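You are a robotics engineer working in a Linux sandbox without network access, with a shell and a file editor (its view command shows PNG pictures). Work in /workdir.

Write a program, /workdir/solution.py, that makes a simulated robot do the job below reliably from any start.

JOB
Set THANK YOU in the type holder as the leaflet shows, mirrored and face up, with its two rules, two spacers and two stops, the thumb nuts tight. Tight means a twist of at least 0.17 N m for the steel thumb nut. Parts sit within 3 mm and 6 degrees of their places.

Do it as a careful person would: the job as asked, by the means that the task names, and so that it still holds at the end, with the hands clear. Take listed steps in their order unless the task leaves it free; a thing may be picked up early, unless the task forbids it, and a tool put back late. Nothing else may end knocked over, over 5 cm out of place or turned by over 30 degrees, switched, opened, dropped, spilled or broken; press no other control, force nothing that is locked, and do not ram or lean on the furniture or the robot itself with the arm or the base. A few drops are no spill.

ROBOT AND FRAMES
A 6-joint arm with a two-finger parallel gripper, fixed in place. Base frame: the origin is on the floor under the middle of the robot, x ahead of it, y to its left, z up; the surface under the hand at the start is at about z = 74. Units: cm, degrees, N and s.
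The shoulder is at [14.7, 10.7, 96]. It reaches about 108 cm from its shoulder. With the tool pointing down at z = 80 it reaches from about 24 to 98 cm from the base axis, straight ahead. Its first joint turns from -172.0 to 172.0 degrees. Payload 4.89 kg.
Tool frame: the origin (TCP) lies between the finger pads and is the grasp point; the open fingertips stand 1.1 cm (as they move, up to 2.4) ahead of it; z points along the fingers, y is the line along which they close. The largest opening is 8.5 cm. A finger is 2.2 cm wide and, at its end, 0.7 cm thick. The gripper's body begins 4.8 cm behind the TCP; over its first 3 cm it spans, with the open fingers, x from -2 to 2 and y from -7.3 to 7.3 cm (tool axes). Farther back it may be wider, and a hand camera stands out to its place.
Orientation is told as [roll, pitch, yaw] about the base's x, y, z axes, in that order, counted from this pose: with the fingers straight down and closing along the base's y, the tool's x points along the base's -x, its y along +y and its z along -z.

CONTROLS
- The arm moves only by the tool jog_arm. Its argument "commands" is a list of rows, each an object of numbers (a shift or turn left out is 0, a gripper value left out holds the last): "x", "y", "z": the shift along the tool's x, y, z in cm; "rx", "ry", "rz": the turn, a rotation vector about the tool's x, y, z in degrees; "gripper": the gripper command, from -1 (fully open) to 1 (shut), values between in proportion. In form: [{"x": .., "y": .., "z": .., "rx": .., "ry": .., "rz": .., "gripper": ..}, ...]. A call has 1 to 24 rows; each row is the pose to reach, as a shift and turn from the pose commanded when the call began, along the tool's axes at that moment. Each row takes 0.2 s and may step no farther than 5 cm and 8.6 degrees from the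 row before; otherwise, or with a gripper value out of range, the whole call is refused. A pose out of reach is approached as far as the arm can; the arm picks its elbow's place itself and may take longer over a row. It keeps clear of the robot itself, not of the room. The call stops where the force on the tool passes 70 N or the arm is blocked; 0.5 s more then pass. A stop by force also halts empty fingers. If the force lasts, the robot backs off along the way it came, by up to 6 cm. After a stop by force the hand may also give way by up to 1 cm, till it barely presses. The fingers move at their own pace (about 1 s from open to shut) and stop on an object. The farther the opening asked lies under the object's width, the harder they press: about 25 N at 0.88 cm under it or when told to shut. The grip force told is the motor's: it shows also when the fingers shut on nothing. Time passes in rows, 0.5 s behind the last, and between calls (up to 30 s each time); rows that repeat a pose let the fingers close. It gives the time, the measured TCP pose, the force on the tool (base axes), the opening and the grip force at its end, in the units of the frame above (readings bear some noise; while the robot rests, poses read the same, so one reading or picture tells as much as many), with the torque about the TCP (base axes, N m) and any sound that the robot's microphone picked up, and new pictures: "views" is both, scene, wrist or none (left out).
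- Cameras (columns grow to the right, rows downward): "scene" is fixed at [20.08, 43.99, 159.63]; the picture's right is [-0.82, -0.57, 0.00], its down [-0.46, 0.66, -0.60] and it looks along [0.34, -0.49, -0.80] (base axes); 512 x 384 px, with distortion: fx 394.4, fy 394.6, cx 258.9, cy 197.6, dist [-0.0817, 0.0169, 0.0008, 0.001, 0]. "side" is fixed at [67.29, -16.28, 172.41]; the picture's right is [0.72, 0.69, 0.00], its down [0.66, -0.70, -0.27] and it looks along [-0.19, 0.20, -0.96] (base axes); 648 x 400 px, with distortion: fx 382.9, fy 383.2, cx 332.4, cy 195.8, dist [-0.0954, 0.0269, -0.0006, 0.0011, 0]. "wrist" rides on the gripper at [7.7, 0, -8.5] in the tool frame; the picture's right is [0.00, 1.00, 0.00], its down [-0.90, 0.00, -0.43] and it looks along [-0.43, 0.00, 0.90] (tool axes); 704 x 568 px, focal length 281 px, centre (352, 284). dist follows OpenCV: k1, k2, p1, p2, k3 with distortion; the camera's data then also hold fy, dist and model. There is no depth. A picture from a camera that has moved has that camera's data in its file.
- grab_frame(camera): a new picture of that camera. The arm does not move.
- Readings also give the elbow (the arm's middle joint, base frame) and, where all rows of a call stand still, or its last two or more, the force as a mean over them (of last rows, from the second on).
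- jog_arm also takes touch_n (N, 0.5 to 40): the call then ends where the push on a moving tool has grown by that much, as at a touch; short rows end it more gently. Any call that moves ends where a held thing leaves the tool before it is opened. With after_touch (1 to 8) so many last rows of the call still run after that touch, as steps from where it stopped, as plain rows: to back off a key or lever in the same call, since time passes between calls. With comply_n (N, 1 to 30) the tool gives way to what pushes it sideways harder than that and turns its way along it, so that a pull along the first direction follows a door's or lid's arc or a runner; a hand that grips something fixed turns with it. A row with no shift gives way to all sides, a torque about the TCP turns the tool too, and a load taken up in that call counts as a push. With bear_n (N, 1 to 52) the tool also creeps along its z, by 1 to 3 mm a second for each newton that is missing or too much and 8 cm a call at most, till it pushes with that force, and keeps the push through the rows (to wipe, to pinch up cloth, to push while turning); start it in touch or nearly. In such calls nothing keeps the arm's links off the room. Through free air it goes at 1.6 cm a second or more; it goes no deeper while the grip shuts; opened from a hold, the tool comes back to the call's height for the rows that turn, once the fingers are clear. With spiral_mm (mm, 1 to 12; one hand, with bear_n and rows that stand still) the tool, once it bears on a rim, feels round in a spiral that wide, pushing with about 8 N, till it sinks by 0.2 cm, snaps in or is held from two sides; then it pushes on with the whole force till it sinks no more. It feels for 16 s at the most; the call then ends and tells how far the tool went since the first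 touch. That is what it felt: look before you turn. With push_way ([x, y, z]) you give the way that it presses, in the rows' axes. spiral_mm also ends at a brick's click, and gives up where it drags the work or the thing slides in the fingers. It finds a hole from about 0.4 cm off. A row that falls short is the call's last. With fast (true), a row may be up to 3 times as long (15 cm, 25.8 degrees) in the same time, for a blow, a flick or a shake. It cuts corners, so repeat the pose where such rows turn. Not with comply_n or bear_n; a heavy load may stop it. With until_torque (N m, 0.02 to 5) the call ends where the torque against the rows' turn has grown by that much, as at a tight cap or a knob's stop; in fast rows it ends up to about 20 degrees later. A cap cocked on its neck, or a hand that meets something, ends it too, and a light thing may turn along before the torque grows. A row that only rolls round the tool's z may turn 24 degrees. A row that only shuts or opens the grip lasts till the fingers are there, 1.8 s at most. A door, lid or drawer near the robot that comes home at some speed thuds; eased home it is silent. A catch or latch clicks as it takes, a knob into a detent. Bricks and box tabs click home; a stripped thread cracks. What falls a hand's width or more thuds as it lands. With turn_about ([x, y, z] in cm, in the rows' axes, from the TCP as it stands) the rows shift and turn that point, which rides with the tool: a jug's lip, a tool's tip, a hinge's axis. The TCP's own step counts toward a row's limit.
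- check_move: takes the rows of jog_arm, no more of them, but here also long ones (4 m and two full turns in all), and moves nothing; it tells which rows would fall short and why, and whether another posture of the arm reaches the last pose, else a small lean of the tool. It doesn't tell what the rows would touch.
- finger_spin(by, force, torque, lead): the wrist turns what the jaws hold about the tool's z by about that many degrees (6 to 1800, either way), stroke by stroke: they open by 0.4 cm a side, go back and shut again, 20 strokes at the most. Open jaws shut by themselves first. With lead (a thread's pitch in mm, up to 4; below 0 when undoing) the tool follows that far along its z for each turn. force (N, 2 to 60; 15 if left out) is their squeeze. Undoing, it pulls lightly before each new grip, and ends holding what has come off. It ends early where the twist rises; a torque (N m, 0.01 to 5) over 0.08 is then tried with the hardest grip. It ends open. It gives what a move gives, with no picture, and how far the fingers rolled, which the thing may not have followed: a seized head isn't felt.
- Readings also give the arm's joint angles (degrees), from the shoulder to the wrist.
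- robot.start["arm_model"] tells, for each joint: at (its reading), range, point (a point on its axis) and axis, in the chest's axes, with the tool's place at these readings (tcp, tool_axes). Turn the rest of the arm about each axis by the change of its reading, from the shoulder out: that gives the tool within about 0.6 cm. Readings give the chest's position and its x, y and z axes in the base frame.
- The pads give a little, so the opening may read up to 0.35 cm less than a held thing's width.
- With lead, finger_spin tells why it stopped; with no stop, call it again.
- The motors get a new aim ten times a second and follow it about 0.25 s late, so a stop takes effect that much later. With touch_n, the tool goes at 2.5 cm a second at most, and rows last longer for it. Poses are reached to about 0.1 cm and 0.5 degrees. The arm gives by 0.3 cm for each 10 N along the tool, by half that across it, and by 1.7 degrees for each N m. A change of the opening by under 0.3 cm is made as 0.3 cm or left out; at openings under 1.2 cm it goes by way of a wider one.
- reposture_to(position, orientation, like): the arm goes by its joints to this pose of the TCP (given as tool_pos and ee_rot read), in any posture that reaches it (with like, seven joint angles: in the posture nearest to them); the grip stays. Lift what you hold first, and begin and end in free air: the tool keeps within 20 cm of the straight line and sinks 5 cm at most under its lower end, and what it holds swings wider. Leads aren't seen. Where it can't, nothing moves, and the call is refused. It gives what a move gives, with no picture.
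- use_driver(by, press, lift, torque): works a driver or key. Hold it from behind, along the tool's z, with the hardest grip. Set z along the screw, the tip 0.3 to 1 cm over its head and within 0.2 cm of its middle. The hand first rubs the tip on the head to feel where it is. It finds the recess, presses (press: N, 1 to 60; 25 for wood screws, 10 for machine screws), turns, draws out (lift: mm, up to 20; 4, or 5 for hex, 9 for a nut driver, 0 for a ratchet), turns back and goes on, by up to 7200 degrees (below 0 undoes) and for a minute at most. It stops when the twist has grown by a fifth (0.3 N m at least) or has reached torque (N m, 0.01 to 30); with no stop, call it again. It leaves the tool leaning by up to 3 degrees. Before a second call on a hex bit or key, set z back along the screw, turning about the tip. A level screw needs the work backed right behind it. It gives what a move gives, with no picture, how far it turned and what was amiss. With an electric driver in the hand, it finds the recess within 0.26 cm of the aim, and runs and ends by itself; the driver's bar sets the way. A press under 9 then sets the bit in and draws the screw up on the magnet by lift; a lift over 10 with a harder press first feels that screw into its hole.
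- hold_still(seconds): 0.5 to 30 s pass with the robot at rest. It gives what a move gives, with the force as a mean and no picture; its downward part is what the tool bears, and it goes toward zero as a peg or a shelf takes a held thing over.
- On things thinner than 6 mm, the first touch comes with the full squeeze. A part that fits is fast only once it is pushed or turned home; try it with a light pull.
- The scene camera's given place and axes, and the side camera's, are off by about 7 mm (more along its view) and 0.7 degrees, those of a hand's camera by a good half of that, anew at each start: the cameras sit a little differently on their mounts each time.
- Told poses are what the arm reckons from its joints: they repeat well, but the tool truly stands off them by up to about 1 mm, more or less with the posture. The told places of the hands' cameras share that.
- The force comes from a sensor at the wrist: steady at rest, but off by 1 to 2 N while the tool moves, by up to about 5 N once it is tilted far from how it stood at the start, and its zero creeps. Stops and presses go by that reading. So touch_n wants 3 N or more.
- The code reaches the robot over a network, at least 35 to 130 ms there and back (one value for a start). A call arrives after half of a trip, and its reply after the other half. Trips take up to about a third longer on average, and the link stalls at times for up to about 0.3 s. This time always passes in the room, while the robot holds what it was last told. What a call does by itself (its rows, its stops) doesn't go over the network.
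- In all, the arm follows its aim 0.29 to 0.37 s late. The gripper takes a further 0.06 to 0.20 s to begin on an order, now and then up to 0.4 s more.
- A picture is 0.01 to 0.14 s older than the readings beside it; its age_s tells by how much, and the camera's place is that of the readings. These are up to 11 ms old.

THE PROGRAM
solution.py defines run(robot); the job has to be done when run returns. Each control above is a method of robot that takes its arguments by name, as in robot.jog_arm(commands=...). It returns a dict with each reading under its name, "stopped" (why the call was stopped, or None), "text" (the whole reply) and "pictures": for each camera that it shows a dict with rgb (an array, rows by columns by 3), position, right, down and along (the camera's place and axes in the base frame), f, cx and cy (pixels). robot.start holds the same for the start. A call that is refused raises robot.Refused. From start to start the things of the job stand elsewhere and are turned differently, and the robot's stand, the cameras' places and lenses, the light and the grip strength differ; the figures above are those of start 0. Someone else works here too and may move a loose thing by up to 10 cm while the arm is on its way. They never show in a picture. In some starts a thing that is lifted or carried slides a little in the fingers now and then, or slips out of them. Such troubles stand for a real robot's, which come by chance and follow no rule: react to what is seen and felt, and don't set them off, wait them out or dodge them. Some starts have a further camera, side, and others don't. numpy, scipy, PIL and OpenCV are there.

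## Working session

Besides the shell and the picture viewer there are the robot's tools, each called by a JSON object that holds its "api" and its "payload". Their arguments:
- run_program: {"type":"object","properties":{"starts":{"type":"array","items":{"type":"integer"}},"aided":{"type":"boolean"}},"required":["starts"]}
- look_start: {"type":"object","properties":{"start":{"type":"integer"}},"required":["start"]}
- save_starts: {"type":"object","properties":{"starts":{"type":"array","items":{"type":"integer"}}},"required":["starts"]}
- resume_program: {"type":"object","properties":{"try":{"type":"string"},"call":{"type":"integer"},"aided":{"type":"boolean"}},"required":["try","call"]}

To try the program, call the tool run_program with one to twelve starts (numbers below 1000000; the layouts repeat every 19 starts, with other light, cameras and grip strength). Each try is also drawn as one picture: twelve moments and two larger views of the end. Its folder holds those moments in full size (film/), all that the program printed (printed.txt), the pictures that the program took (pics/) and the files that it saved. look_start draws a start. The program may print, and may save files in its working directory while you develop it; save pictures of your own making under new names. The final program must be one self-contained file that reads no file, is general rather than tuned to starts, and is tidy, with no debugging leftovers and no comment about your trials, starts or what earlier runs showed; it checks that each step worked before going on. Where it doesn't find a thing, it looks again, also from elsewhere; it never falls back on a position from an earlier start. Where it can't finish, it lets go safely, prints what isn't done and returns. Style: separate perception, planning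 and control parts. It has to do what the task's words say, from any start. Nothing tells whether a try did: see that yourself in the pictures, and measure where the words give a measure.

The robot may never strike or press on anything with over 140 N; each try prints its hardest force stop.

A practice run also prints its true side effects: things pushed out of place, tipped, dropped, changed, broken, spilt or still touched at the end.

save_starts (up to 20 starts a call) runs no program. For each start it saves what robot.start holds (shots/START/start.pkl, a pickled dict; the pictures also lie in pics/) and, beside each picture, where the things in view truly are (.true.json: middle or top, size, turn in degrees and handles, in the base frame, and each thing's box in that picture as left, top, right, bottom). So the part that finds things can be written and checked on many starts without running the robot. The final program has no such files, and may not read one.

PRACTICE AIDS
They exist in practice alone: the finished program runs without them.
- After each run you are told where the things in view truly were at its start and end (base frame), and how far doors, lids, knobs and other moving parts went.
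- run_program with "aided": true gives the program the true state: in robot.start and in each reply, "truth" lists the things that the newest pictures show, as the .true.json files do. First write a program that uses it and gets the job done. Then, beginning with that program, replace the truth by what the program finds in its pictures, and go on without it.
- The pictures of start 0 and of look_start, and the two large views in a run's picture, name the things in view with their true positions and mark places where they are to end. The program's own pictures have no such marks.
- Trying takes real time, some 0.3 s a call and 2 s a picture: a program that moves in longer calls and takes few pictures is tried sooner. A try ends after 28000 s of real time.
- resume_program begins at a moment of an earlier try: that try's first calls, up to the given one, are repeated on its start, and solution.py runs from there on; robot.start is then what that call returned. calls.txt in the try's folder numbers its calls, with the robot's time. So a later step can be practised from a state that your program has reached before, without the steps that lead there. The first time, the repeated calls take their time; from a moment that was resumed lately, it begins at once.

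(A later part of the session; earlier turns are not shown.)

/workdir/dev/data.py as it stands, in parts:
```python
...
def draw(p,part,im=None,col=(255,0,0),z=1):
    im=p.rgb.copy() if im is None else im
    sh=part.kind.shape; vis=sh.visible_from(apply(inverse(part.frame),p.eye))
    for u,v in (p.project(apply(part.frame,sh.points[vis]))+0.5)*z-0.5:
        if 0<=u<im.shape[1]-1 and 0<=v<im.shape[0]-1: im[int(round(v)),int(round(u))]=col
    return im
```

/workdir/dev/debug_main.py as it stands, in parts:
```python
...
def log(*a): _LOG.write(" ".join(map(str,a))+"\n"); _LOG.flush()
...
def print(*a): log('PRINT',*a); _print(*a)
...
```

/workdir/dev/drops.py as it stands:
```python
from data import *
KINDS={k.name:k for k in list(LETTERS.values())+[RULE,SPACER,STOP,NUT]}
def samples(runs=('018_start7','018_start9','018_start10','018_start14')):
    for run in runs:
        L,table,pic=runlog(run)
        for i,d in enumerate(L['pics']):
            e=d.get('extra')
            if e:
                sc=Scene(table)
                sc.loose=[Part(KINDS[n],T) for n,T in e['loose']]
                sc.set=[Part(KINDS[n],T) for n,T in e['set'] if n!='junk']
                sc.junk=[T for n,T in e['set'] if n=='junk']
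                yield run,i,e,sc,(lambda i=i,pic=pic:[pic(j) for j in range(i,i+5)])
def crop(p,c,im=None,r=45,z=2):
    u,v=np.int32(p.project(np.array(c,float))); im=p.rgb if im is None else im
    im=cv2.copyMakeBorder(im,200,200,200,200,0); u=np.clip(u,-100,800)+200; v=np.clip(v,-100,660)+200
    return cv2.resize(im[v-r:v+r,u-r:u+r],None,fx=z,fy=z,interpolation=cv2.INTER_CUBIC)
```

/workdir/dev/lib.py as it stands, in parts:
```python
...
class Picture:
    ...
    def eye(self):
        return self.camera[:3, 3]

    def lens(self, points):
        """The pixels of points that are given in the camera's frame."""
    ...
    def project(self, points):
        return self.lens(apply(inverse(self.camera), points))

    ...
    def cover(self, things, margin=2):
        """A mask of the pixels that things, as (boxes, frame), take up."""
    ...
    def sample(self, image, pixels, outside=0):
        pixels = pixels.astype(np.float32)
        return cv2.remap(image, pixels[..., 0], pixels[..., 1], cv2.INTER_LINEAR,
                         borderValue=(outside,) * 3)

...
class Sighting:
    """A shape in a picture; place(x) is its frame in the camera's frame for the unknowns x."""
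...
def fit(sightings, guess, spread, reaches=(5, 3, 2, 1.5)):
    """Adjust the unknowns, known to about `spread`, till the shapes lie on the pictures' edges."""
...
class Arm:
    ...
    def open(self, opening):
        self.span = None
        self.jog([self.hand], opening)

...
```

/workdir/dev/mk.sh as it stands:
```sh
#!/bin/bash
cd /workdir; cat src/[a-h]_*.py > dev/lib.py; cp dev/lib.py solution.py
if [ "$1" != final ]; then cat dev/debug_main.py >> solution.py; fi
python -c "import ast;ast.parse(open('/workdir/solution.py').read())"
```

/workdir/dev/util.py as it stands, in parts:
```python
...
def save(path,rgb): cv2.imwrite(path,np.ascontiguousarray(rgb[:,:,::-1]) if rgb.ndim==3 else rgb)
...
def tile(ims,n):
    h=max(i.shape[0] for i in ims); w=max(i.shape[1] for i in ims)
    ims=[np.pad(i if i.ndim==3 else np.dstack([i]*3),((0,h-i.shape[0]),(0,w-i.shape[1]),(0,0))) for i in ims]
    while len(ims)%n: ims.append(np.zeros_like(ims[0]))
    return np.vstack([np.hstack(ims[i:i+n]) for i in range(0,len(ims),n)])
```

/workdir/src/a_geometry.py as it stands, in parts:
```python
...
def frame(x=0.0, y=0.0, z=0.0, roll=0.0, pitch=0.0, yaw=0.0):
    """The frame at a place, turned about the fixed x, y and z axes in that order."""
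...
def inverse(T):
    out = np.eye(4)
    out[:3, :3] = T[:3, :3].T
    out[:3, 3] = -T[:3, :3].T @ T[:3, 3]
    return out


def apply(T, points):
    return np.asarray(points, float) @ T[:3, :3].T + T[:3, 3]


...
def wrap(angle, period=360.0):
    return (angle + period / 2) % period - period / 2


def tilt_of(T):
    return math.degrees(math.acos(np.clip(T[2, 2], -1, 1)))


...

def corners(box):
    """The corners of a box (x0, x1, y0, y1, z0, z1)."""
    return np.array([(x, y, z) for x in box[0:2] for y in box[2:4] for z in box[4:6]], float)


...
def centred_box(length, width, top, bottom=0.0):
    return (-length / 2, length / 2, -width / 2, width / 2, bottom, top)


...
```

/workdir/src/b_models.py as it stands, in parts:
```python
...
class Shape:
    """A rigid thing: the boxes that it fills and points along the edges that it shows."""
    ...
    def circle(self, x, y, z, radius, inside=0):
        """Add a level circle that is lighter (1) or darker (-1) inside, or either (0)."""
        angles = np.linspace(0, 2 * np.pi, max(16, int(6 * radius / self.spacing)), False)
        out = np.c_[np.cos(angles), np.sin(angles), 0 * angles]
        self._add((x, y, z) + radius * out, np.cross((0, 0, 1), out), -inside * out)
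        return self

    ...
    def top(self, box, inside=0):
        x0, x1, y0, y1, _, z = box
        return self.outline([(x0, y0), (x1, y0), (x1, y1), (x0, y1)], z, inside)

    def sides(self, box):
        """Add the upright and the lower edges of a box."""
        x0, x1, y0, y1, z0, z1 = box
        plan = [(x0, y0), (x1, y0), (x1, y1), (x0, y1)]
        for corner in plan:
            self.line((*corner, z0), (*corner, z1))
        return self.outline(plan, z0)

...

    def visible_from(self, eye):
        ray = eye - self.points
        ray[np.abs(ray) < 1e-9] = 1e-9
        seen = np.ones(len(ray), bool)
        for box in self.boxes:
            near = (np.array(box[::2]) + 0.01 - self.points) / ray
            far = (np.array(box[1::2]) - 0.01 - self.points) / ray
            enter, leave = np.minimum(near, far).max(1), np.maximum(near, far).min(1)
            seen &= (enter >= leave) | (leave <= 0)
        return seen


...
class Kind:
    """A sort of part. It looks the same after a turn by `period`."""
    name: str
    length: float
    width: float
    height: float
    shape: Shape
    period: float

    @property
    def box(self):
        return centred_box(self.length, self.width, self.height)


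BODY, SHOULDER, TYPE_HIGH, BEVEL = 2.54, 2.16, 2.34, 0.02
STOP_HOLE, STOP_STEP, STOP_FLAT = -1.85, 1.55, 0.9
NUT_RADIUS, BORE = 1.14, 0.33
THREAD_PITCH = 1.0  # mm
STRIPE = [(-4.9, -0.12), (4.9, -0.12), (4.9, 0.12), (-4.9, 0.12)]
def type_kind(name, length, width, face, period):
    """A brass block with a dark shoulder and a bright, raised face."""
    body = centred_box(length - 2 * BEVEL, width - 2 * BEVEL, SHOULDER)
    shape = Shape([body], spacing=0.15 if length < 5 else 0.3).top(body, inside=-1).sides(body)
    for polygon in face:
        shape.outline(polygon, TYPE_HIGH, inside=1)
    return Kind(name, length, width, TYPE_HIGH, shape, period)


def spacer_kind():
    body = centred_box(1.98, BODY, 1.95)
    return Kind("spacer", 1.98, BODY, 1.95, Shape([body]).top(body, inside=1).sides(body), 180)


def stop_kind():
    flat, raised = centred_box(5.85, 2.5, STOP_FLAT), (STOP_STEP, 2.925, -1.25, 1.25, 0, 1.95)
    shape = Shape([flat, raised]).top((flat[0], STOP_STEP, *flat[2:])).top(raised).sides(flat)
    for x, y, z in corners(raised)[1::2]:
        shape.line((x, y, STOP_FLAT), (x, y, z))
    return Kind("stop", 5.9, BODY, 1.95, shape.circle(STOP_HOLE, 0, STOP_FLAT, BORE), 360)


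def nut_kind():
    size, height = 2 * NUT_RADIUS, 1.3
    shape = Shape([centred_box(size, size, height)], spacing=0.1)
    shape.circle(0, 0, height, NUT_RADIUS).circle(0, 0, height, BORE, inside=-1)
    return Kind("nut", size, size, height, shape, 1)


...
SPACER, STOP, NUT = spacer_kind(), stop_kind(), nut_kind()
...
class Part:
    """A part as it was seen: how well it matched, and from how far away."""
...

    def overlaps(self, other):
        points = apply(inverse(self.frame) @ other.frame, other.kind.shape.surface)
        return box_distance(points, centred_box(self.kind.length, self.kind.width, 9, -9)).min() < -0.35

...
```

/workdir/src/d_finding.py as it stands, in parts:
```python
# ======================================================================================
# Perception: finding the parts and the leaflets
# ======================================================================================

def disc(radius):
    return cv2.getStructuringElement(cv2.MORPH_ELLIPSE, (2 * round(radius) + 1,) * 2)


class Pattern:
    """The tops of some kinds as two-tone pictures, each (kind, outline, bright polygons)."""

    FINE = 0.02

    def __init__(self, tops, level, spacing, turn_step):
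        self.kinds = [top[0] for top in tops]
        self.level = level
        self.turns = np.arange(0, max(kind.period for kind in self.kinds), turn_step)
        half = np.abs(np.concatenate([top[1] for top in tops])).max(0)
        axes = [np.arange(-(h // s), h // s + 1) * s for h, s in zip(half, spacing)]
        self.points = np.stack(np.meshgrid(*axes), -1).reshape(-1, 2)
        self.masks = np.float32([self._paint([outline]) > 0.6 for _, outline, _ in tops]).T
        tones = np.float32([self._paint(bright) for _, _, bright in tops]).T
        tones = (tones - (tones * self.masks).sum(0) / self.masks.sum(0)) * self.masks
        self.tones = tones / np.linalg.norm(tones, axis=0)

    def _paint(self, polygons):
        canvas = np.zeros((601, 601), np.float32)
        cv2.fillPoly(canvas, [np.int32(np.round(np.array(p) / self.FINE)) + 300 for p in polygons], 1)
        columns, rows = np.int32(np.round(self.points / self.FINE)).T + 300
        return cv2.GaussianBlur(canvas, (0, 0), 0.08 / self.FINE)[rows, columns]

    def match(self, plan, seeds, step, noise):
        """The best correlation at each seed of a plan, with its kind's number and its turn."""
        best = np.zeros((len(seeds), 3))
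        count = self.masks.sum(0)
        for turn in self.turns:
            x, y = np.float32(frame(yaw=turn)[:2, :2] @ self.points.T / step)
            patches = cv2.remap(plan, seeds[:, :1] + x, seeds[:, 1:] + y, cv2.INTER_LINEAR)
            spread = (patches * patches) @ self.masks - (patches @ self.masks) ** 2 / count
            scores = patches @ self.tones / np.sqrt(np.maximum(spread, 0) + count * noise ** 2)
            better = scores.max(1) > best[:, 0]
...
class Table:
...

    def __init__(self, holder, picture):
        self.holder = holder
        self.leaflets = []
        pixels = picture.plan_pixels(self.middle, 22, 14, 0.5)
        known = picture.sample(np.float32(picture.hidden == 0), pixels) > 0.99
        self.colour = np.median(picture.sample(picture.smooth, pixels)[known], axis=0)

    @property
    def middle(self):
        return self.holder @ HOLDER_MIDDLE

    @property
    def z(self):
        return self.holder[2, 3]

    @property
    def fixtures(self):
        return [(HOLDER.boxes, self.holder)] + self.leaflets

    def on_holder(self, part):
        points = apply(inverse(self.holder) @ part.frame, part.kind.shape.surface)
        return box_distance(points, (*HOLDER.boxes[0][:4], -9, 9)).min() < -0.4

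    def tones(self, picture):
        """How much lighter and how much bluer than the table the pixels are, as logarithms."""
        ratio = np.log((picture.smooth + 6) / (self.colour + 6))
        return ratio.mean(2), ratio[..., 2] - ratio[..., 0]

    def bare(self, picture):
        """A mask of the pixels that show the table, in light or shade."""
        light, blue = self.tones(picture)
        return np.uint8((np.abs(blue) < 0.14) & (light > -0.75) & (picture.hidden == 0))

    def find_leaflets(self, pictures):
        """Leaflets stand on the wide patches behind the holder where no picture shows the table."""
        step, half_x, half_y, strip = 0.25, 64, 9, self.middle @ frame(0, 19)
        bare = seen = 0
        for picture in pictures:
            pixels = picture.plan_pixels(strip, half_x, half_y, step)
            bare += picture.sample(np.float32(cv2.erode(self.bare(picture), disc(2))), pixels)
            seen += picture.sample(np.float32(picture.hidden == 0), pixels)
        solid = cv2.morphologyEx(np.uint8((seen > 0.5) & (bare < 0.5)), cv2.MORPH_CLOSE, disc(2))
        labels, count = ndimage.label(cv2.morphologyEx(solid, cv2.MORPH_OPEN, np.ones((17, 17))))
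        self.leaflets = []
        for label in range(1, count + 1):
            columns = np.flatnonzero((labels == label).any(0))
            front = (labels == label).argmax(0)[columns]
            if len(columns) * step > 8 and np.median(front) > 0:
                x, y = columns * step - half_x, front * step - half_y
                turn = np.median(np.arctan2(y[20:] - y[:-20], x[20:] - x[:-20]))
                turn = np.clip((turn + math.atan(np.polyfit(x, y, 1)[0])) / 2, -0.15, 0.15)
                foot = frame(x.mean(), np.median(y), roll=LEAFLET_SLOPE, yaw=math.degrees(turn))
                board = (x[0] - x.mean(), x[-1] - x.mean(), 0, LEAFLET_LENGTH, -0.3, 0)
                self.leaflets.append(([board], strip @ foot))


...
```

View /workdir/pics/t.png

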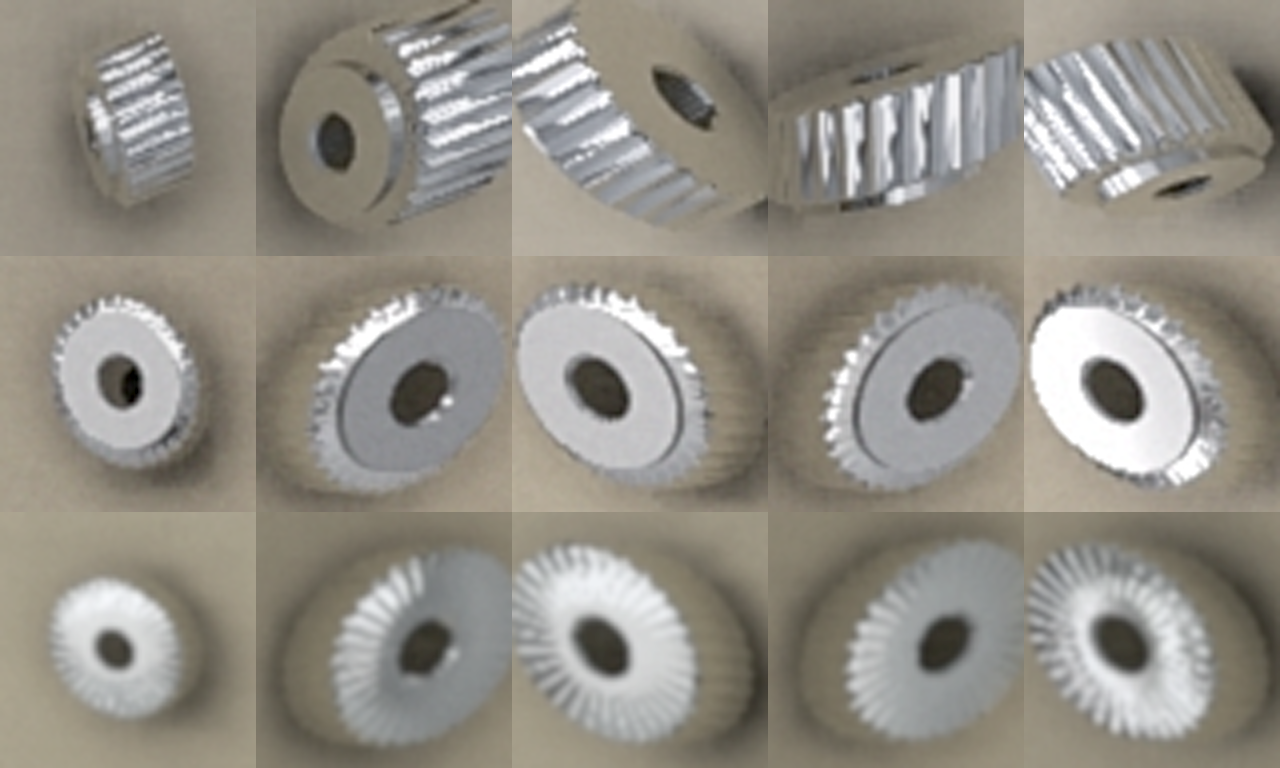

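```bash
cd /workdir && python - <<'EOF'
p='src/b_models.py'
s=open(p).read()
s=s.replace('''    def visible_from(self, eye):''','''    def faces(self):
        """Points on all faces of the boxes, with their outward normals."""
        points, normals = [], []
        for box in self.boxes:
            low, high = np.array(box[::2]), np.array(box[1::2])
            for axis, side, a, b in itertools.product(range(3), (-1, 1), (-0.55, 0, 0.55), (-0.55, 0.55)):
                points.append((low + high) / 2 + np.roll((side, a, b), axis) * (high - low) / 2)
                normals.append(np.roll((side, 0, 0), axis))
        return np.array(points), np.array(normals, float)

    def visible_from(self, eye):''')
s=s.replace('''    shape: Shape
    period: float

    @property
    def box(self):
        return centred_box(self.length, self.width, self.height)
''','''    shape: Shape
    period: float
    metal: str

    @property
    def box(self):
        return centred_box(self.length, self.width, self.height)

    @property
    def middle(self):
        return frame(z=self.height / 2)
''')
s=s.replace("return Kind(name, length, width, TYPE_HIGH, shape, period)",'return Kind(name, length, width, TYPE_HIGH, shape, period, "brass")')
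s=s.replace('''    return Kind("spacer", 1.98, BODY, 1.95, Shape([body]).top(body, inside=1).sides(body), 180)''',
'''    shape = Shape([body]).top(body, inside=1).sides(body)
    return Kind("spacer", 1.98, BODY, 1.95, shape, 180, "steel")''')
s=s.replace("shape.circle(STOP_HOLE, 0, STOP_FLAT, BORE), 360)",'shape.circle(STOP_HOLE, 0, STOP_FLAT, BORE), 360, "black")')
s=s.replace('''    return Kind("nut", size, size, height, shape, 1)''','''    shape.circle(0, 0, 0, COLLAR_RADIUS).circle(0, 0, 0, BORE, inside=-1)
    return Kind("nut", size, size, height, shape, 1, "steel")''')
s=s.replace("NUT_RADIUS, BORE = 1.14, 0.33","NUT_RADIUS, COLLAR_RADIUS, BORE = 1.14, 0.87, 0.33")
s=s.replace('''    def overlaps(self, other):''','''    @property
    def middle(self):
        return (self.frame @ self.kind.middle)[:3, 3]

    @property
    def heights(self):
        """The levels of the lowest and the highest corner."""
        z = apply(self.frame, corners(self.kind.box))[:, 2]
        return z.min(), z.max()

    def overlaps(self, other):''')
open(p,'w').write(s)

p='src/a_geometry.py'
s=open(p).read()
s=s.replace('''def corners(box):''','''def turned(matrix):
    T = np.eye(4)
    T[:3, :3] = matrix
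    return T


QUARTER_TURNS = [turned(np.round(matrix)) for matrix in Rotation.create_group("O").as_matrix()]


def corners(box):''')
open(p,'w').write(s)

p='src/d_finding.py'
s=open(p).read()
s=s.replace('''    def find_leaflets(self, pictures):''','''    def metal(self, picture, name):
        """A mask of the pixels that have the colour of an upward face of a metal."""
        light, blue = self.tones(picture)
        light -= np.median(light[self.bare(picture) > 0])
        if name == "brass":
            face = (light < -0.6) | (light > cv2.blur(light, (31, 31)) + 0.3)
            return (blue < -0.25) | (face & (blue < 0.12))
        if name == "steel":
            return (blue > 0.12) & (blue < 0.42) & (light > -0.15)
        return (blue > 0.18) & (blue < 0.48) & (light < -0.55)

    def find_leaflets(self, pictures):''')
a=s.index('# ======================================================================================\n# Perception: close measurements')
s=s[:a]+'''# ======================================================================================
# Perception: a part that lies anyhow, as after a fall
# ======================================================================================

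VIEW_DIRECTIONS = Rotation.create_group("I").apply(np.array([1, 2, 7]) / math.sqrt(54))


class Evidence:
    """What a picture tells of a lost part: where its metal shows, and how edges run there."""

    def __init__(self, picture, scene, kind):
        table = scene.table
        self.picture = picture
        self.known = picture.hidden | picture.cover(
            table.leaflets + [part.solid for part in scene.set + scene.loose], 2)
        self.metal = np.where(table.metal(picture, kind.metal), 1, -1).astype(np.float32)
        self.metal[(self.known > 0) & ((self.metal > 0) | (picture.hidden > 0))] = 0
        image = np.log(picture.smooth + 20)
        x, y = cv2.Sobel(image, -1, 1, 0) / 8, cv2.Sobel(image, -1, 0, 1) / 8
        strength = (x * x + y * y).sum(2) + 0.04 ** 2
        self.grain = np.dstack([(y * y - x * x).sum(2), (-2 * x * y).sum(2)]) / strength[..., None]
        self.grain[picture.hidden > 0] = 0
        self.grain[self.known > 0] *= 0.5

    def blur(self, pixels):
        self.maps = np.dstack([cv2.GaussianBlur(self.grain, (0, 0), pixels) * (1 + pixels / 1.5),
                               cv2.GaussianBlur(self.metal, (0, 0), pixels)])


def suspects(evidence, table, centre, half, step=0.4):
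    """Points over a square of the table that show unexplained metal in the pictures."""
    across = np.arange(-half, half + step / 2, step)
    levels = [2.0] if len(evidence) == 1 else np.arange(0.4, 11, step)
    grid = np.stack(np.meshgrid(centre[0] + across, centre[1] + across, table.z + np.array(levels)), -1)
    grid = grid.reshape(len(across), -1, 3)
    votes = np.array([e.picture.sample(e.metal, e.picture.project(grid)) for e in evidence])
    return grid[(votes.mean(0) > 0.35) & (votes.min(0) > -0.5)]


class PoseSearch:
    """Climbs from many random poses of a part to those that several pictures agree on."""

    def __init__(self, kind, evidence, table):
        self.kind, self.evidence, self.table = kind, evidence, table
        self.random = np.random.default_rng(0)
        shape, middle = kind.shape, kind.middle[:3, 3]
        every = max(1, len(shape.points) // 70)
        self.points, self.tangents = shape.points[::every] - middle, shape.tangents[::every]
        self.visible = np.array([shape.visible_from(middle + 20 * way)[::every] for way in VIEW_DIRECTIONS])
        faces, self.normals = shape.faces()
        self.faces, self.corners = faces - middle, corners(kind.box) - middle

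    def score(self, turns, places):
        """How well poses, as rotation matrices and places of the middle, explain the pictures."""
        total = 0
        upward = np.maximum(turns[:, 2] @ self.normals.T - 0.3, 0)
        for view in self.evidence:
            picture, to_camera = view.picture, inverse(view.picture.camera)
            turn, place = (to_camera[:3, :3] @ turns).transpose(0, 2, 1), apply(to_camera, places)[:, None]
            at = picture.lens(self.points @ turn + place)
            along = picture.lens((self.points + 0.05 * self.tangents) @ turn + place) - at
            angle = 2 * np.arctan2(along[..., 1], along[..., 0])
            grain = picture.sample(view.maps, at)
            match = grain[..., 0] * np.cos(angle) + grain[..., 1] * np.sin(angle)
            toward = np.einsum("nij,ni->nj", turns, picture.eye - places)
            visible = self.visible[(toward @ VIEW_DIRECTIONS.T).argmax(1)]
            metal = picture.sample(view.maps, picture.lens(self.faces @ turn + place))[..., 2]
            total += 2 * ((match - 0.2) * visible).mean(1) + (metal * upward).sum(1) / upward.sum(1)
        return total / len(self.evidence)

    def above_table(self, turns, places):
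        depth = (turns[:, 2] @ self.corners.T).min(1) if self.kind is not NUT else -0.65
        return np.c_[places[:, :2], np.maximum(places[:, 2], self.table.z - depth)]

    def best(self, seeds, starts=6000, climbers=200, tries=12):
        """The frames of the part that score best, from seeds on or in it."""
        random = self.random
        lean = random.normal(size=(starts, 2)) * random.choice((0, 0.35), (starts, 1))
        turns = (Rotation.from_rotvec(np.c_[lean, random.uniform(-np.pi, np.pi, starts)]).as_matrix()
                 @ np.array(QUARTER_TURNS)[random.integers(24, size=starts), :3, :3])
        places = random.choice(seeds, starts) + random.normal((0, 0, -0.6), 0.4, (starts, 3))
        turns, places = turns[None], self.above_table(turns, places)[None]
        for size in np.geomspace(0.6, 0.06, 14):
            for view in self.evidence:
                view.blur(1 + 5 * size)
            scores = self.score(turns.reshape(-1, 3, 3), places.reshape(-1, 3)).reshape(len(turns), -1)
            order = np.argsort(-scores.max(0))[:climbers]
            chosen = scores.argmax(0)[order], order
            turn, place = turns[chosen], places[chosen]
            steps = random.normal(size=(tries, len(order), 6)) * size * (random.random((tries, len(order), 6)) < 0.5)
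            steps[0] = 0
            nudge = steps[..., 3:].reshape(-1, 3) / np.hypot(self.corners[0], np.roll(self.corners[0], 1))[[2, 0, 1]]
            turns = turn @ Rotation.from_rotvec(nudge).as_matrix().reshape(tries, -1, 3, 3)
            places = place + steps[..., :3]
            places = self.above_table(turns.reshape(-1, 3, 3), places.reshape(-1, 3)).reshape(places.shape)
        return [frame(*p) @ turned(R) @ inverse(self.kind.middle) for R, p in zip(turn, place)]


def refine(kind, T, evidence):
    """The part near the frame T, fitted to the edges in all pictures."""
    middle = T @ kind.middle

    def moved(x):
        return middle @ frame(*x) @ inverse(kind.middle)

    sightings = [Sighting(e.picture, kind.shape, lambda x, e=e: inverse(e.picture.camera) @ moved(x))
                 for e in evidence]
    result = fit(sightings, np.zeros(6), (0.3, 0.3, 0.3, 6, 6, 6), (6, 3.5, 2))
    return Part(kind, moved(result.x), result.support, 15.0), result.count


def locate(kind, evidence, table, centre):
    """The part that lies near a place, however it is turned, or None."""
    seeds = suspects(evidence, table, centre, 3.5 + kind.length / 3)
    if len(seeds) < 5:
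        return None
    search = PoseSearch(kind, evidence, table)
    rough = search.best(seeds)[0]
    options = []
    for turn in QUARTER_TURNS:
        T = rough @ kind.middle @ turn @ inverse(kind.middle)
        if np.abs(np.abs(turn[:3, :3] @ search.corners[0]) - np.abs(search.corners[0])).max() < 0.45:
            options.append(refine(kind, T, evidence))
    return max(options, key=lambda option: (option[0].quality - 0.5) * option[1])[0]


'''+s[a:]
open(p,'w').write(s)
EOF
bash dev/mk.sh; cd dev; cat > t_loc.py <<'EOF'
from drops import *
import multiprocessing as mp
S=list(samples())
if len(sys.argv)>1: S=[s for s in S if f"{s[0][9:]}:{s[1]}" in sys.argv[1].split(',') or s[2]['kind'] in sys.argv[1].split(',')]
def one(n):
    cv2.setNumThreads(1)
    run,i,e,sc,P=S[n]; P=P(); t=e['truth']; kind=KINDS[e['kind']]; c=np.array(t['centre']); t0=time.process_time()
    rng=np.random.default_rng(n)
    sc.loose=[p for p in sc.loose if not (p.kind is kind and np.linalg.norm(p.middle-c)<1.5)]
    ev=[Evidence(p,sc,kind) for p in P]
    r=locate(kind,ev,sc.table,c[:2]+rng.normal(size=2)*0.8)
    ims=[]
    rr=100 if kind.length>5 else 50
    for j in (1,4):
        im=P[j].rgb if r is None else draw(P[j],r)
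        ims.append(np.uint8(255*(crop(P[j],c,im,r=rr,z=75/rr)/255.)**0.75))
    im=np.hstack(ims); cv2.putText(im,f"{run[9:]}:{i} {e['kind']} {t['tilt']}",(2,11),0,0.4,(0,0,255),1)
    if r is None: return f"{run[9:]}:{i} {kind.name} NONE BAD",im
    d=np.linalg.norm(r.middle-c); dt=abs(tilt_of(r.frame)-t['tilt'])
    if kind is SPACER: dt=min(dt,abs(wrap(dt,90)))
    return f"{run[9:]}:{i} {kind.name} q{r.quality:.2f} d{d:.2f} tilt {tilt_of(r.frame):.0f}/{t['tilt']} {time.process_time()-t0:.0f}s"+(' BAD' if d>0.3 or dt>6 else ''),im
with mp.Pool(2) as pool: R=pool.map(one,range(len(S)),1)
print('; '.join(r[0] for r in R if 'BAD' not in r[0])); print('\n'.join(r[0] for r in R if 'BAD' in r[0]))
bad=[r[1] for r in R if 'BAD' in r[0] or len(sys.argv)>1]
if bad: save('/workdir/pics/t.png',tile(bad,5))
EOF
export OMP_NUM_THREADS=1 OPENBLAS_NUM_THREADS=1; time python t_loc.py
```

```text
7:31 rule q0.68 d0.07 tilt 96/96 2s; 7:37 U q0.94 d0.05 tilt 1/0 2s; 7:43 nut q0.76 d0.07 tilt 1/0 2s; 7:49 stop q0.88 d0.02 tilt 0/0 3s; 7:55 nut q0.60 d0.11 tilt 3/0 2s; 7:61 spacer q0.76 d0.08 tilt 1/90 3s; 7:67 Y q0.81 d0.06 tilt 90/90 3s; 7:73 spacer q0.57 d0.06 tilt 90/90 3s; 7:85 stop q0.85 d0.09 tilt 1/0 3s; 7:91 O q0.66 d0.08 tilt 90/90 3s; 9:32 U q0.43 d0.04 tilt 6/0 3s; 9:38 spacer q0.84 d0.13 tilt 0/0 3s; 9:44 stop q0.89 d0.13 tilt 0/0 3s; 9:50 nut q0.82 d0.11 tilt 2/0 2s; 9:56 Y q0.69 d0.14 tilt 1/0 3s; 9:62 rule q0.79 d0.08 tilt 90/90 2s; 9:68 rule q0.82 d0.12 tilt 90/90 2s; 9:80 O q0.83 d0.07 tilt 1/0 3s; 9:86 stop q0.74 d0.12 tilt 0/0 3s; 10:26 rule q0.49 d0.09 tilt 86/90 3s; 10:32 rule q0.74 d0.05 tilt 90/90 3s; 10:50 spacer q0.83 d0.09 tilt 0/180 3s; 10:56 stop q0.95 d0.10 tilt 0/0 3s; 10:62 spacer q0.86 d0.09 tilt 0/0 3s; 10:68 O q0.77 d0.07 tilt 90/90 3s; 10:74 K q0.80 d0.03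 tilt 91/90 3s; 10:80 stop q0.94 d0.07 tilt 0/0 3s; 10:86 Y q0.73 d0.10 tilt 91/90 3s; 10:92 nut q0.63 d0.11 tilt 176/180 2s; 14:31 stop q0.74 d0.06 tilt 0/0 3s; 14:37 O q0.77 d0.12 tilt 91/90 3s; 14:43 U q0.77 d0.09 tilt 91/90 3s; 14:49 Y q0.79 d0.06 tilt 91/90 3s; 14:55 nut q0.75 d0.08 tilt 1/0 2s; 14:61 rule q0.84 d0.10 tilt 89/90 3s; 14:67 spacer q0.75 d0.03 tilt 0/90 3s; 14:73 stop q0.84 d0.04 tilt 0/0 3s; 14:79 nut q0.60 d0.13 tilt 4/0 2s; 14:85 spacer q0.82 d0.02 tilt 0/0 3s; 14:91 rule q0.79 d0.12 tilt 90/90 3s
7:79 rule q0.51 d0.14 tilt 109/160 2s BAD
9:74 nut q0.39 d0.37 tilt 98/90 2s BAD
10:38 nut q0.66 d0.27 tilt 0/180 2s BAD
10:44 U q0.47 d3.99 tilt 89/0 3s BAD
real	1m2.379s
user	1m57.735s
sys	0m3.424s
```

```bash
cd /workdir; ls; ls src dev; wc -l src/*; cat dev/mk.sh; cat src/a_geometry.py src/b_models.py
```

```text
dev
pics
runs
shots
solution.py
src
start0
dev:
base0.py
cal0.pkl
common_main.py
data.py
debug_main.py
drop_main.py
drops.py
fit0.py
fit_holder.py
lib.py
m1.py
m2.py
mk.sh
parts0.py
parts1.py
prof.py
q_main.py
rows.pkl
show.py
showm.py
showp.py
survey_main.py
t1.py
t_cal.py
t_det.py
t_dims.py
t_holder.py
t_leaf.py
t_loc.py
t_pdims.py
t_plan.py
util.py
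v1.py
v2.py
v3.py
v4.py
v5.py
v6.py

src:
a_geometry.py
b_models.py
c_vision.py
d_finding.py
e_kinematics.py
f_planning.py
g_arm.py
h_job.py
  125 src/a_geometry.py
  273 src/b_models.py
  222 src/c_vision.py
  405 src/d_finding.py
   81 src/e_kinematics.py
  191 src/f_planning.py
   96 src/g_arm.py
  299 src/h_job.py
 1692 total
#!/bin/bash
cd /workdir; cat src/[a-h]_*.py > dev/lib.py; cp dev/lib.py solution.py
if [ "$1" != final ]; then cat dev/debug_main.py >> solution.py; fi
python -c "import ast;ast.parse(open('/workdir/solution.py').read())"
"""Set THANK YOU in the foil type holder, in the order that its leaflet shows.

Lengths are in cm, angles in degrees, forces in N. A frame is a 4 x 4 matrix. The frame
of a part has its origin in the middle of its underside and z up. The hand frame lies at
the TCP: x points away from the wrist camera, y is the line of closing, z points up the arm.
"""
import itertools
import math
import re
from dataclasses import dataclass

import cv2
import numpy as np
from scipy import ndimage
from scipy.spatial.transform import Rotation


class Trouble(Exception):
    """A step did not work out."""


class Slipped(Trouble):
    """The held part has left the fingers."""


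class Missing(Trouble):
    """A part is nowhere to be seen."""


# ======================================================================================
# Geometry
# ======================================================================================

def frame(x=0.0, y=0.0, z=0.0, roll=0.0, pitch=0.0, yaw=0.0):
    """The frame at a place, turned about the fixed x, y and z axes in that order."""
    a, b, c = math.radians(roll), math.radians(pitch), math.radians(yaw)
    sa, ca, sb, cb, sc, cc = (math.sin(a), math.cos(a), math.sin(b), math.cos(b),
                              math.sin(c), math.cos(c))
    return np.array([[cc * cb, cc * sb * sa - sc * ca, cc * sb * ca + sc * sa, x],
                     [sc * cb, sc * sb * sa + cc * ca, sc * sb * ca - cc * sa, y],
                     [-sb, cb * sa, cb * ca, z],
                     [0.0, 0.0, 0.0, 1.0]])


def coordinates(T):
    """x, y, z, roll, pitch, yaw of a frame: the inverse of frame()."""
    turn = (math.atan2(T[2, 1], T[2, 2]), -math.asin(np.clip(T[2, 0], -1, 1)),
            math.atan2(T[1, 0], T[0, 0]))
    return np.r_[T[:3, 3], np.degrees(turn)]


def inverse(T):
    out = np.eye(4)
    out[:3, :3] = T[:3, :3].T
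    out[:3, 3] = -T[:3, :3].T @ T[:3, 3]
    return out


def apply(T, points):
    return np.asarray(points, float) @ T[:3, :3].T + T[:3, 3]


def yaw_of(T):
    return math.degrees(math.atan2(T[1, 0], T[0, 0]))


def wrap(angle, period=360.0):
    return (angle + period / 2) % period - period / 2


def tilt_of(T):
    return math.degrees(math.acos(np.clip(T[2, 2], -1, 1)))


def raised(T, height):
    return frame(z=height) @ T


def distance(A, B):
    """How far apart two frames are, seen from above."""
    return float(np.linalg.norm(A[:2, 3] - B[:2, 3]))


def turned(matrix):
    T = np.eye(4)
    T[:3, :3] = matrix
    return T


QUARTER_TURNS = [turned(np.round(matrix)) for matrix in Rotation.create_group("O").as_matrix()]


def corners(box):
    """The corners of a box (x0, x1, y0, y1, z0, z1)."""
    return np.array([(x, y, z) for x in box[0:2] for y in box[2:4] for z in box[4:6]], float)


def lid_points(box, spacing):
    """A grid of points on the upper face of a box."""
    x0, x1, y0, y1, _, z = box
    x, y = np.meshgrid(np.linspace(x0, x1, math.ceil((x1 - x0) / spacing) + 1),
                       np.linspace(y0, y1, math.ceil((y1 - y0) / spacing) + 1))
    return np.c_[x.ravel(), y.ravel(), np.full(x.size, z)]


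def centred_box(length, width, top, bottom=0.0):
    return (-length / 2, length / 2, -width / 2, width / 2, bottom, top)


def mirrored_boxes(box):
    x0, x1, y0, y1, z0, z1 = box
    return [box, (x0, x1, -y1, -y0, z0, z1)]


def arc(x, y, radius, start=0.0, end=360.0, steps=24):
    angles = np.radians(np.linspace(start, end, steps + 1))
    return [(x + radius * math.cos(a), y + radius * math.sin(a)) for a in angles]


def box_distance(points, box):
    """The signed distance of points from a box, below 0 inside it."""
    beyond = np.maximum(np.array(box[::2]) - points, points - np.array(box[1::2]))
    return np.linalg.norm(np.maximum(beyond, 0), axis=-1) + np.minimum(beyond.max(-1), 0)


# ======================================================================================
# Models of the things and of the hand
# ======================================================================================

class Shape:
    """A rigid thing: the boxes that it fills and points along the edges that it shows."""

    def __init__(self, boxes, spacing=0.15):
        self.boxes = list(boxes)
        self.spacing = spacing
        self.surface = np.concatenate([lid_points(box, 0.45) for box in boxes])
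        self.points = np.zeros((0, 3))
        self.tangents = np.zeros((0, 3))
        self.lighter = np.zeros((0, 3))
        self.edge = np.zeros(0, int)

    def line(self, start, end, lighter=(0, 0, 0), margin=0.1):
        """Add a straight edge; `lighter` points to its lighter side, where that is known."""
        start, end = np.array(start, float), np.array(end, float)
        length = np.linalg.norm(end - start)
        count = max(1, round((length - 2 * margin) / self.spacing))
        along = margin + (np.arange(count) + 0.5) / count * (length - 2 * margin)
        tangent = (end - start) / length
        self._add(start + along[:, None] * tangent, tangent, lighter)
        return self

    def circle(self, x, y, z, radius, inside=0):
        """Add a level circle that is lighter (1) or darker (-1) inside, or either (0)."""
        angles = np.linspace(0, 2 * np.pi, max(16, int(6 * radius / self.spacing)), False)
        out = np.c_[np.cos(angles), np.sin(angles), 0 * angles]
        self._add((x, y, z) + radius * out, np.cross((0, 0, 1), out), -inside * out)
        return self

    def outline(self, polygon, z, inside=0):
        """Add a level polygon, given with its inside on the left."""
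        for a, b in zip(polygon, polygon[1:] + polygon[:1]):
            length = math.dist(a, b)
            if length > 0.05:
                left = np.array([a[1] - b[1], b[0] - a[0], 0]) / length
                self.line((*a, z), (*b, z), inside * left, 0.08 if length > 0.3 else 0)
        return self

    def top(self, box, inside=0):
        x0, x1, y0, y1, _, z = box
        return self.outline([(x0, y0), (x1, y0), (x1, y1), (x0, y1)], z, inside)

    def sides(self, box):
        """Add the upright and the lower edges of a box."""
        x0, x1, y0, y1, z0, z1 = box
        plan = [(x0, y0), (x1, y0), (x1, y1), (x0, y1)]
        for corner in plan:
            self.line((*corner, z0), (*corner, z1))
        return self.outline(plan, z0)

    def _add(self, points, tangents, lighter):
        number = self.edge[-1] + 1 if len(self.edge) else 0
        self.points = np.r_[self.points, points]
        self.tangents = np.r_[self.tangents, np.broadcast_to(tangents, points.shape)]
        self.lighter = np.r_[self.lighter, np.broadcast_to(lighter, points.shape)]
        self.edge = np.r_[self.edge, np.full(len(points), number)]

    def faces(self):
        """Points on all faces of the boxes, with their outward normals."""
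        points, normals = [], []
        for box in self.boxes:
            low, high = np.array(box[::2]), np.array(box[1::2])
            for axis, side, a, b in itertools.product(range(3), (-1, 1), (-0.55, 0, 0.55), (-0.55, 0.55)):
                points.append((low + high) / 2 + np.roll((side, a, b), axis) * (high - low) / 2)
                normals.append(np.roll((side, 0, 0), axis))
        return np.array(points), np.array(normals, float)

    def visible_from(self, eye):
        ray = eye - self.points
        ray[np.abs(ray) < 1e-9] = 1e-9
        seen = np.ones(len(ray), bool)
        for box in self.boxes:
            near = (np.array(box[::2]) + 0.01 - self.points) / ray
            far = (np.array(box[1::2]) - 0.01 - self.points) / ray
            enter, leave = np.minimum(near, far).max(1), np.maximum(near, far).min(1)
            seen &= (enter >= leave) | (leave <= 0)
        return seen


# The holder's frame lies on the table, under the middle of the end wall's inner face.
# x runs along the channels toward that wall and y from the second line to the first.
FLOOR_Z, RAIL_Z, THREAD_Z, STUD_Z = 0.6, 1.6, 2.1, 2.85
PLATE_X, RAIL_X, SLOT_X, STUD_X, WALL_X = -18.0, -16.21, -10.17, -14.95, 0.95
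CHANNEL_Y, SLOT_Y, EDGE_Y = (0.98, 3.62), (5.575, 6.96), 7.78
LINE_Y, RULE_Y = np.mean(CHANNEL_Y), np.mean(SLOT_Y)
HOLDER_MIDDLE = frame((PLATE_X + WALL_X) / 2)


def holder_shape():
    (c0, c1), (s0, s1) = CHANNEL_Y, SLOT_Y
    boxes = [(PLATE_X, WALL_X, -EDGE_Y, EDGE_Y, 0, FLOOR_Z),
             (0, WALL_X, -EDGE_Y, EDGE_Y, 0, RAIL_Z), (RAIL_X, WALL_X, -c0, c0, 0, RAIL_Z)]
    for box in ((RAIL_X, WALL_X, c1, s0, 0, RAIL_Z), (RAIL_X, WALL_X, s1, EDGE_Y, 0, RAIL_Z),
                (RAIL_X, SLOT_X, c1, EDGE_Y, 0, RAIL_Z),
                (STUD_X - 0.3, STUD_X + 0.3, LINE_Y - 0.3, LINE_Y + 0.3, 0, STUD_Z)):
        boxes += mirrored_boxes(box)
    shape = Shape(boxes, spacing=0.3)
    across = [(WALL_X, -EDGE_Y, EDGE_Y, RAIL_Z), (PLATE_X, -EDGE_Y, EDGE_Y, FLOOR_Z),
              (RAIL_X, -c0, c0, RAIL_Z)]
    for side in (1, -1):
        for x0, x1, y, z in ((RAIL_X, 0, c0, RAIL_Z), (RAIL_X, 0, c1, RAIL_Z),
                             (RAIL_X, 0, c0, FLOOR_Z), (RAIL_X, 0, c1, FLOOR_Z),
                             (SLOT_X, 0, s0, RAIL_Z), (SLOT_X, 0, s1, RAIL_Z),
                             (SLOT_X, 0, s0, FLOOR_Z), (SLOT_X, 0, s1, FLOOR_Z),
                             (RAIL_X, WALL_X, EDGE_Y, RAIL_Z), (PLATE_X, WALL_X, EDGE_Y, 0)):
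            shape.line((x0, side * y, z), (x1, side * y, z), margin=0.2)
        across += [(x, side * y0, side * y1, z) for x, y0, y1, z in (
            (RAIL_X, c1, EDGE_Y, RAIL_Z), (SLOT_X, s0, s1, RAIL_Z), (0, c0, c1, RAIL_Z),
            (0, c0, c1, FLOOR_Z), (0, s0, s1, RAIL_Z))]
    for x, y0, y1, z in across:
        shape.line((x, y0, z), (x, y1, z), margin=0.2)
    return shape


HOLDER = holder_shape()
LEAFLET_SLOPE, LEAFLET_LENGTH = 60.0, 30.0


def symmetric(right_half):
    return right_half + [(-x, y) for x, y in right_half[::-1]]


CAP = 0.965
GLYPHS = {  # the outlines of the mirrored faces, with the bright metal on their left
    "T": [symmetric([(.185, -CAP), (.185, .61), (.735, .61), (.735, CAP)])],
    "H": [symmetric([(.52, -.19), (.52, -CAP), (.89, -CAP), (.89, CAP), (.52, CAP), (.52, .19)])],
    "A": [symmetric([(.39, -.555), (.565, -CAP), (.97, -CAP), (.2, CAP)]),
          [(-.27, -.225), (0, .46), (.27, -.225)]],
    "N": [[(-.915, -CAP), (-.46, -CAP), (.545, .46), (.545, -CAP), (.915, -CAP), (.915, CAP),
           (.47, CAP), (-.545, -.46), (-.545, CAP), (-.915, CAP)]],
    "K": [[(-.81, -CAP), (-.345, -CAP), (.185, -.215), (.435, -.225), (.435, -CAP), (.81, -CAP),
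           (.81, CAP), (.435, CAP), (.435, .05), (-.355, CAP), (-.81, CAP), (-.07, .09)]],
    "Y": [[(-.185, -CAP), (.185, -CAP), (.185, -.11), (.85, CAP), (.45, CAP), (0, .235),
           (-.45, CAP), (-.85, CAP), (-.185, -.11)]],
    "O": [arc(0, 0, 1.0, steps=32), arc(0, 0, .625, steps=24)[::-1]],
    "U": [arc(0, -.2, .78, 180, 360, 14) + [(.78, CAP), (.405, CAP)]
          + arc(0, -.2, .405, 360, 180, 8) + [(-.405, CAP), (-.78, CAP)]],
    "E": [[(-.72, -CAP), (.72, -CAP), (.72, CAP), (-.72, CAP), (-.72, .61), (.35, .61),
           (.35, .185), (-.55, .185), (-.55, -.185), (.35, -.185), (.35, -.61), (-.72, -.61)]],
    "L": [[(-.67, -CAP), (.67, -CAP), (.67, CAP), (.3, CAP), (.3, -.61), (-.67, -.61)]],
}


@dataclass(eq=False)
class Kind:
    """A sort of part. It looks the same after a turn by `period`."""
    name: str
    length: float
    width: float
    height: float
    shape: Shape
    period: float
    metal: str

    @property
    def box(self):
        return centred_box(self.length, self.width, self.height)

    @property
    def middle(self):
        return frame(z=self.height / 2)


BODY, SHOULDER, TYPE_HIGH, BEVEL = 2.54, 2.16, 2.34, 0.02
STOP_HOLE, STOP_STEP, STOP_FLAT = -1.85, 1.55, 0.9
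NUT_RADIUS, COLLAR_RADIUS, BORE = 1.14, 0.87, 0.33
THREAD_PITCH = 1.0  # mm
STRIPE = [(-4.9, -0.12), (4.9, -0.12), (4.9, 0.12), (-4.9, 0.12)]


def type_kind(name, length, width, face, period):
    """A brass block with a dark shoulder and a bright, raised face."""
    body = centred_box(length - 2 * BEVEL, width - 2 * BEVEL, SHOULDER)
    shape = Shape([body], spacing=0.15 if length < 5 else 0.3).top(body, inside=-1).sides(body)
    for polygon in face:
        shape.outline(polygon, TYPE_HIGH, inside=1)
    return Kind(name, length, width, TYPE_HIGH, shape, period, "brass")


def spacer_kind():
    body = centred_box(1.98, BODY, 1.95)
    shape = Shape([body]).top(body, inside=1).sides(body)
    return Kind("spacer", 1.98, BODY, 1.95, shape, 180, "steel")


def stop_kind():
    flat, raised = centred_box(5.85, 2.5, STOP_FLAT), (STOP_STEP, 2.925, -1.25, 1.25, 0, 1.95)
    shape = Shape([flat, raised]).top((flat[0], STOP_STEP, *flat[2:])).top(raised).sides(flat)
    for x, y, z in corners(raised)[1::2]:
        shape.line((x, y, STOP_FLAT), (x, y, z))
    return Kind("stop", 5.9, BODY, 1.95, shape.circle(STOP_HOLE, 0, STOP_FLAT, BORE), 360, "black")


def nut_kind():
    size, height = 2 * NUT_RADIUS, 1.3
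    shape = Shape([centred_box(size, size, height)], spacing=0.1)
    shape.circle(0, 0, height, NUT_RADIUS).circle(0, 0, height, BORE, inside=-1)
    shape.circle(0, 0, 0, COLLAR_RADIUS).circle(0, 0, 0, BORE, inside=-1)
    return Kind("nut", size, size, height, shape, 1, "steel")


LETTERS = {name: type_kind(name, length, BODY, GLYPHS[name], 180 if name in "HNO" else 360)
           for name, length in zip("THANKYOUEL", (1.75, 2.04, 2.2, 2.12, 1.9, 1.96, 2.28, 1.81, 1.69, 1.6))}
RULE = type_kind("rule", 10.0, 1.27, [STRIPE], 180)
SPACER, STOP, NUT = spacer_kind(), stop_kind(), nut_kind()


@dataclass(eq=False)
class Part:
    """A part as it was seen: how well it matched, and from how far away."""
    kind: Kind
    frame: np.ndarray
    quality: float = 1.0
    range: float = 0.0

    @property
    def solid(self):
        return self.kind.shape.boxes, self.frame

    @property
    def middle(self):
        return (self.frame @ self.kind.middle)[:3, 3]

    @property
    def heights(self):
        """The levels of the lowest and the highest corner."""
        z = apply(self.frame, corners(self.kind.box))[:, 2]
        return z.min(), z.max()

    def overlaps(self, other):
        points = apply(inverse(self.frame) @ other.frame, other.kind.shape.surface)
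        return box_distance(points, centred_box(self.kind.length, self.kind.width, 9, -9)).min() < -0.35

    def supersedes(self, earlier):
        """Whether this sighting is to replace an earlier one at about its place."""
        turn = wrap(yaw_of(self.frame) - yaw_of(earlier.frame), self.kind.period)
        if self.kind is earlier.kind and distance(self.frame, earlier.frame) < 0.3 and abs(turn) < 3:
            return self.quality / self.range > 0.8 * earlier.quality / earlier.range
        return self.quality - self.range / 100 > earlier.quality - earlier.range / 100 - 0.1


CAMERA_IN_HAND = np.array([-7.7, 0.0, 8.5])
FINGER_HALF, FINGER_THICK, FULL_OPENING = 1.1, 0.75, 8.5


def finger_reach(opening):
    """How far the fingertips stand ahead of the TCP; they swing on links as they close."""
    return math.sqrt(5.715 ** 2 - (opening / 2 - 0.52) ** 2) - 3.24


def finger_boxes(opening):
    """The two fingers with their links, in the hand frame."""
    y, tip = opening / 2, -finger_reach(opening)
    return sum((mirrored_boxes(box) for box in (
        (-FINGER_HALF, FINGER_HALF, y, y + FINGER_THICK, tip, tip + 3.8),
        (-0.8, 0.8, y, y + 1.35, tip + 1.3, tip + 3.8),
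        (-1.95, 1.95, y, y + 1.9, tip + 3.6, tip + 7.0),
        (-1.4, 1.4, y, y + 3.6, tip + 4.4, tip + 7.0))), [])


def gripper_boxes(opening):
    return finger_boxes(opening) + [(-2.0, 2.0, -7.3, 7.3, 4.6, 8.0), (-4.2, 4.2, -6.5, 6.5, 7.8, 14.0)]


def hand_boxes(opening):
    """The gripper, the wrist and the camera, in the hand frame."""
    return gripper_boxes(opening) + [(-6, 6, -6, 6, 14, 30), (-10.2, -4.0, -2.5, 2.5, 7.2, 12.5)]
```

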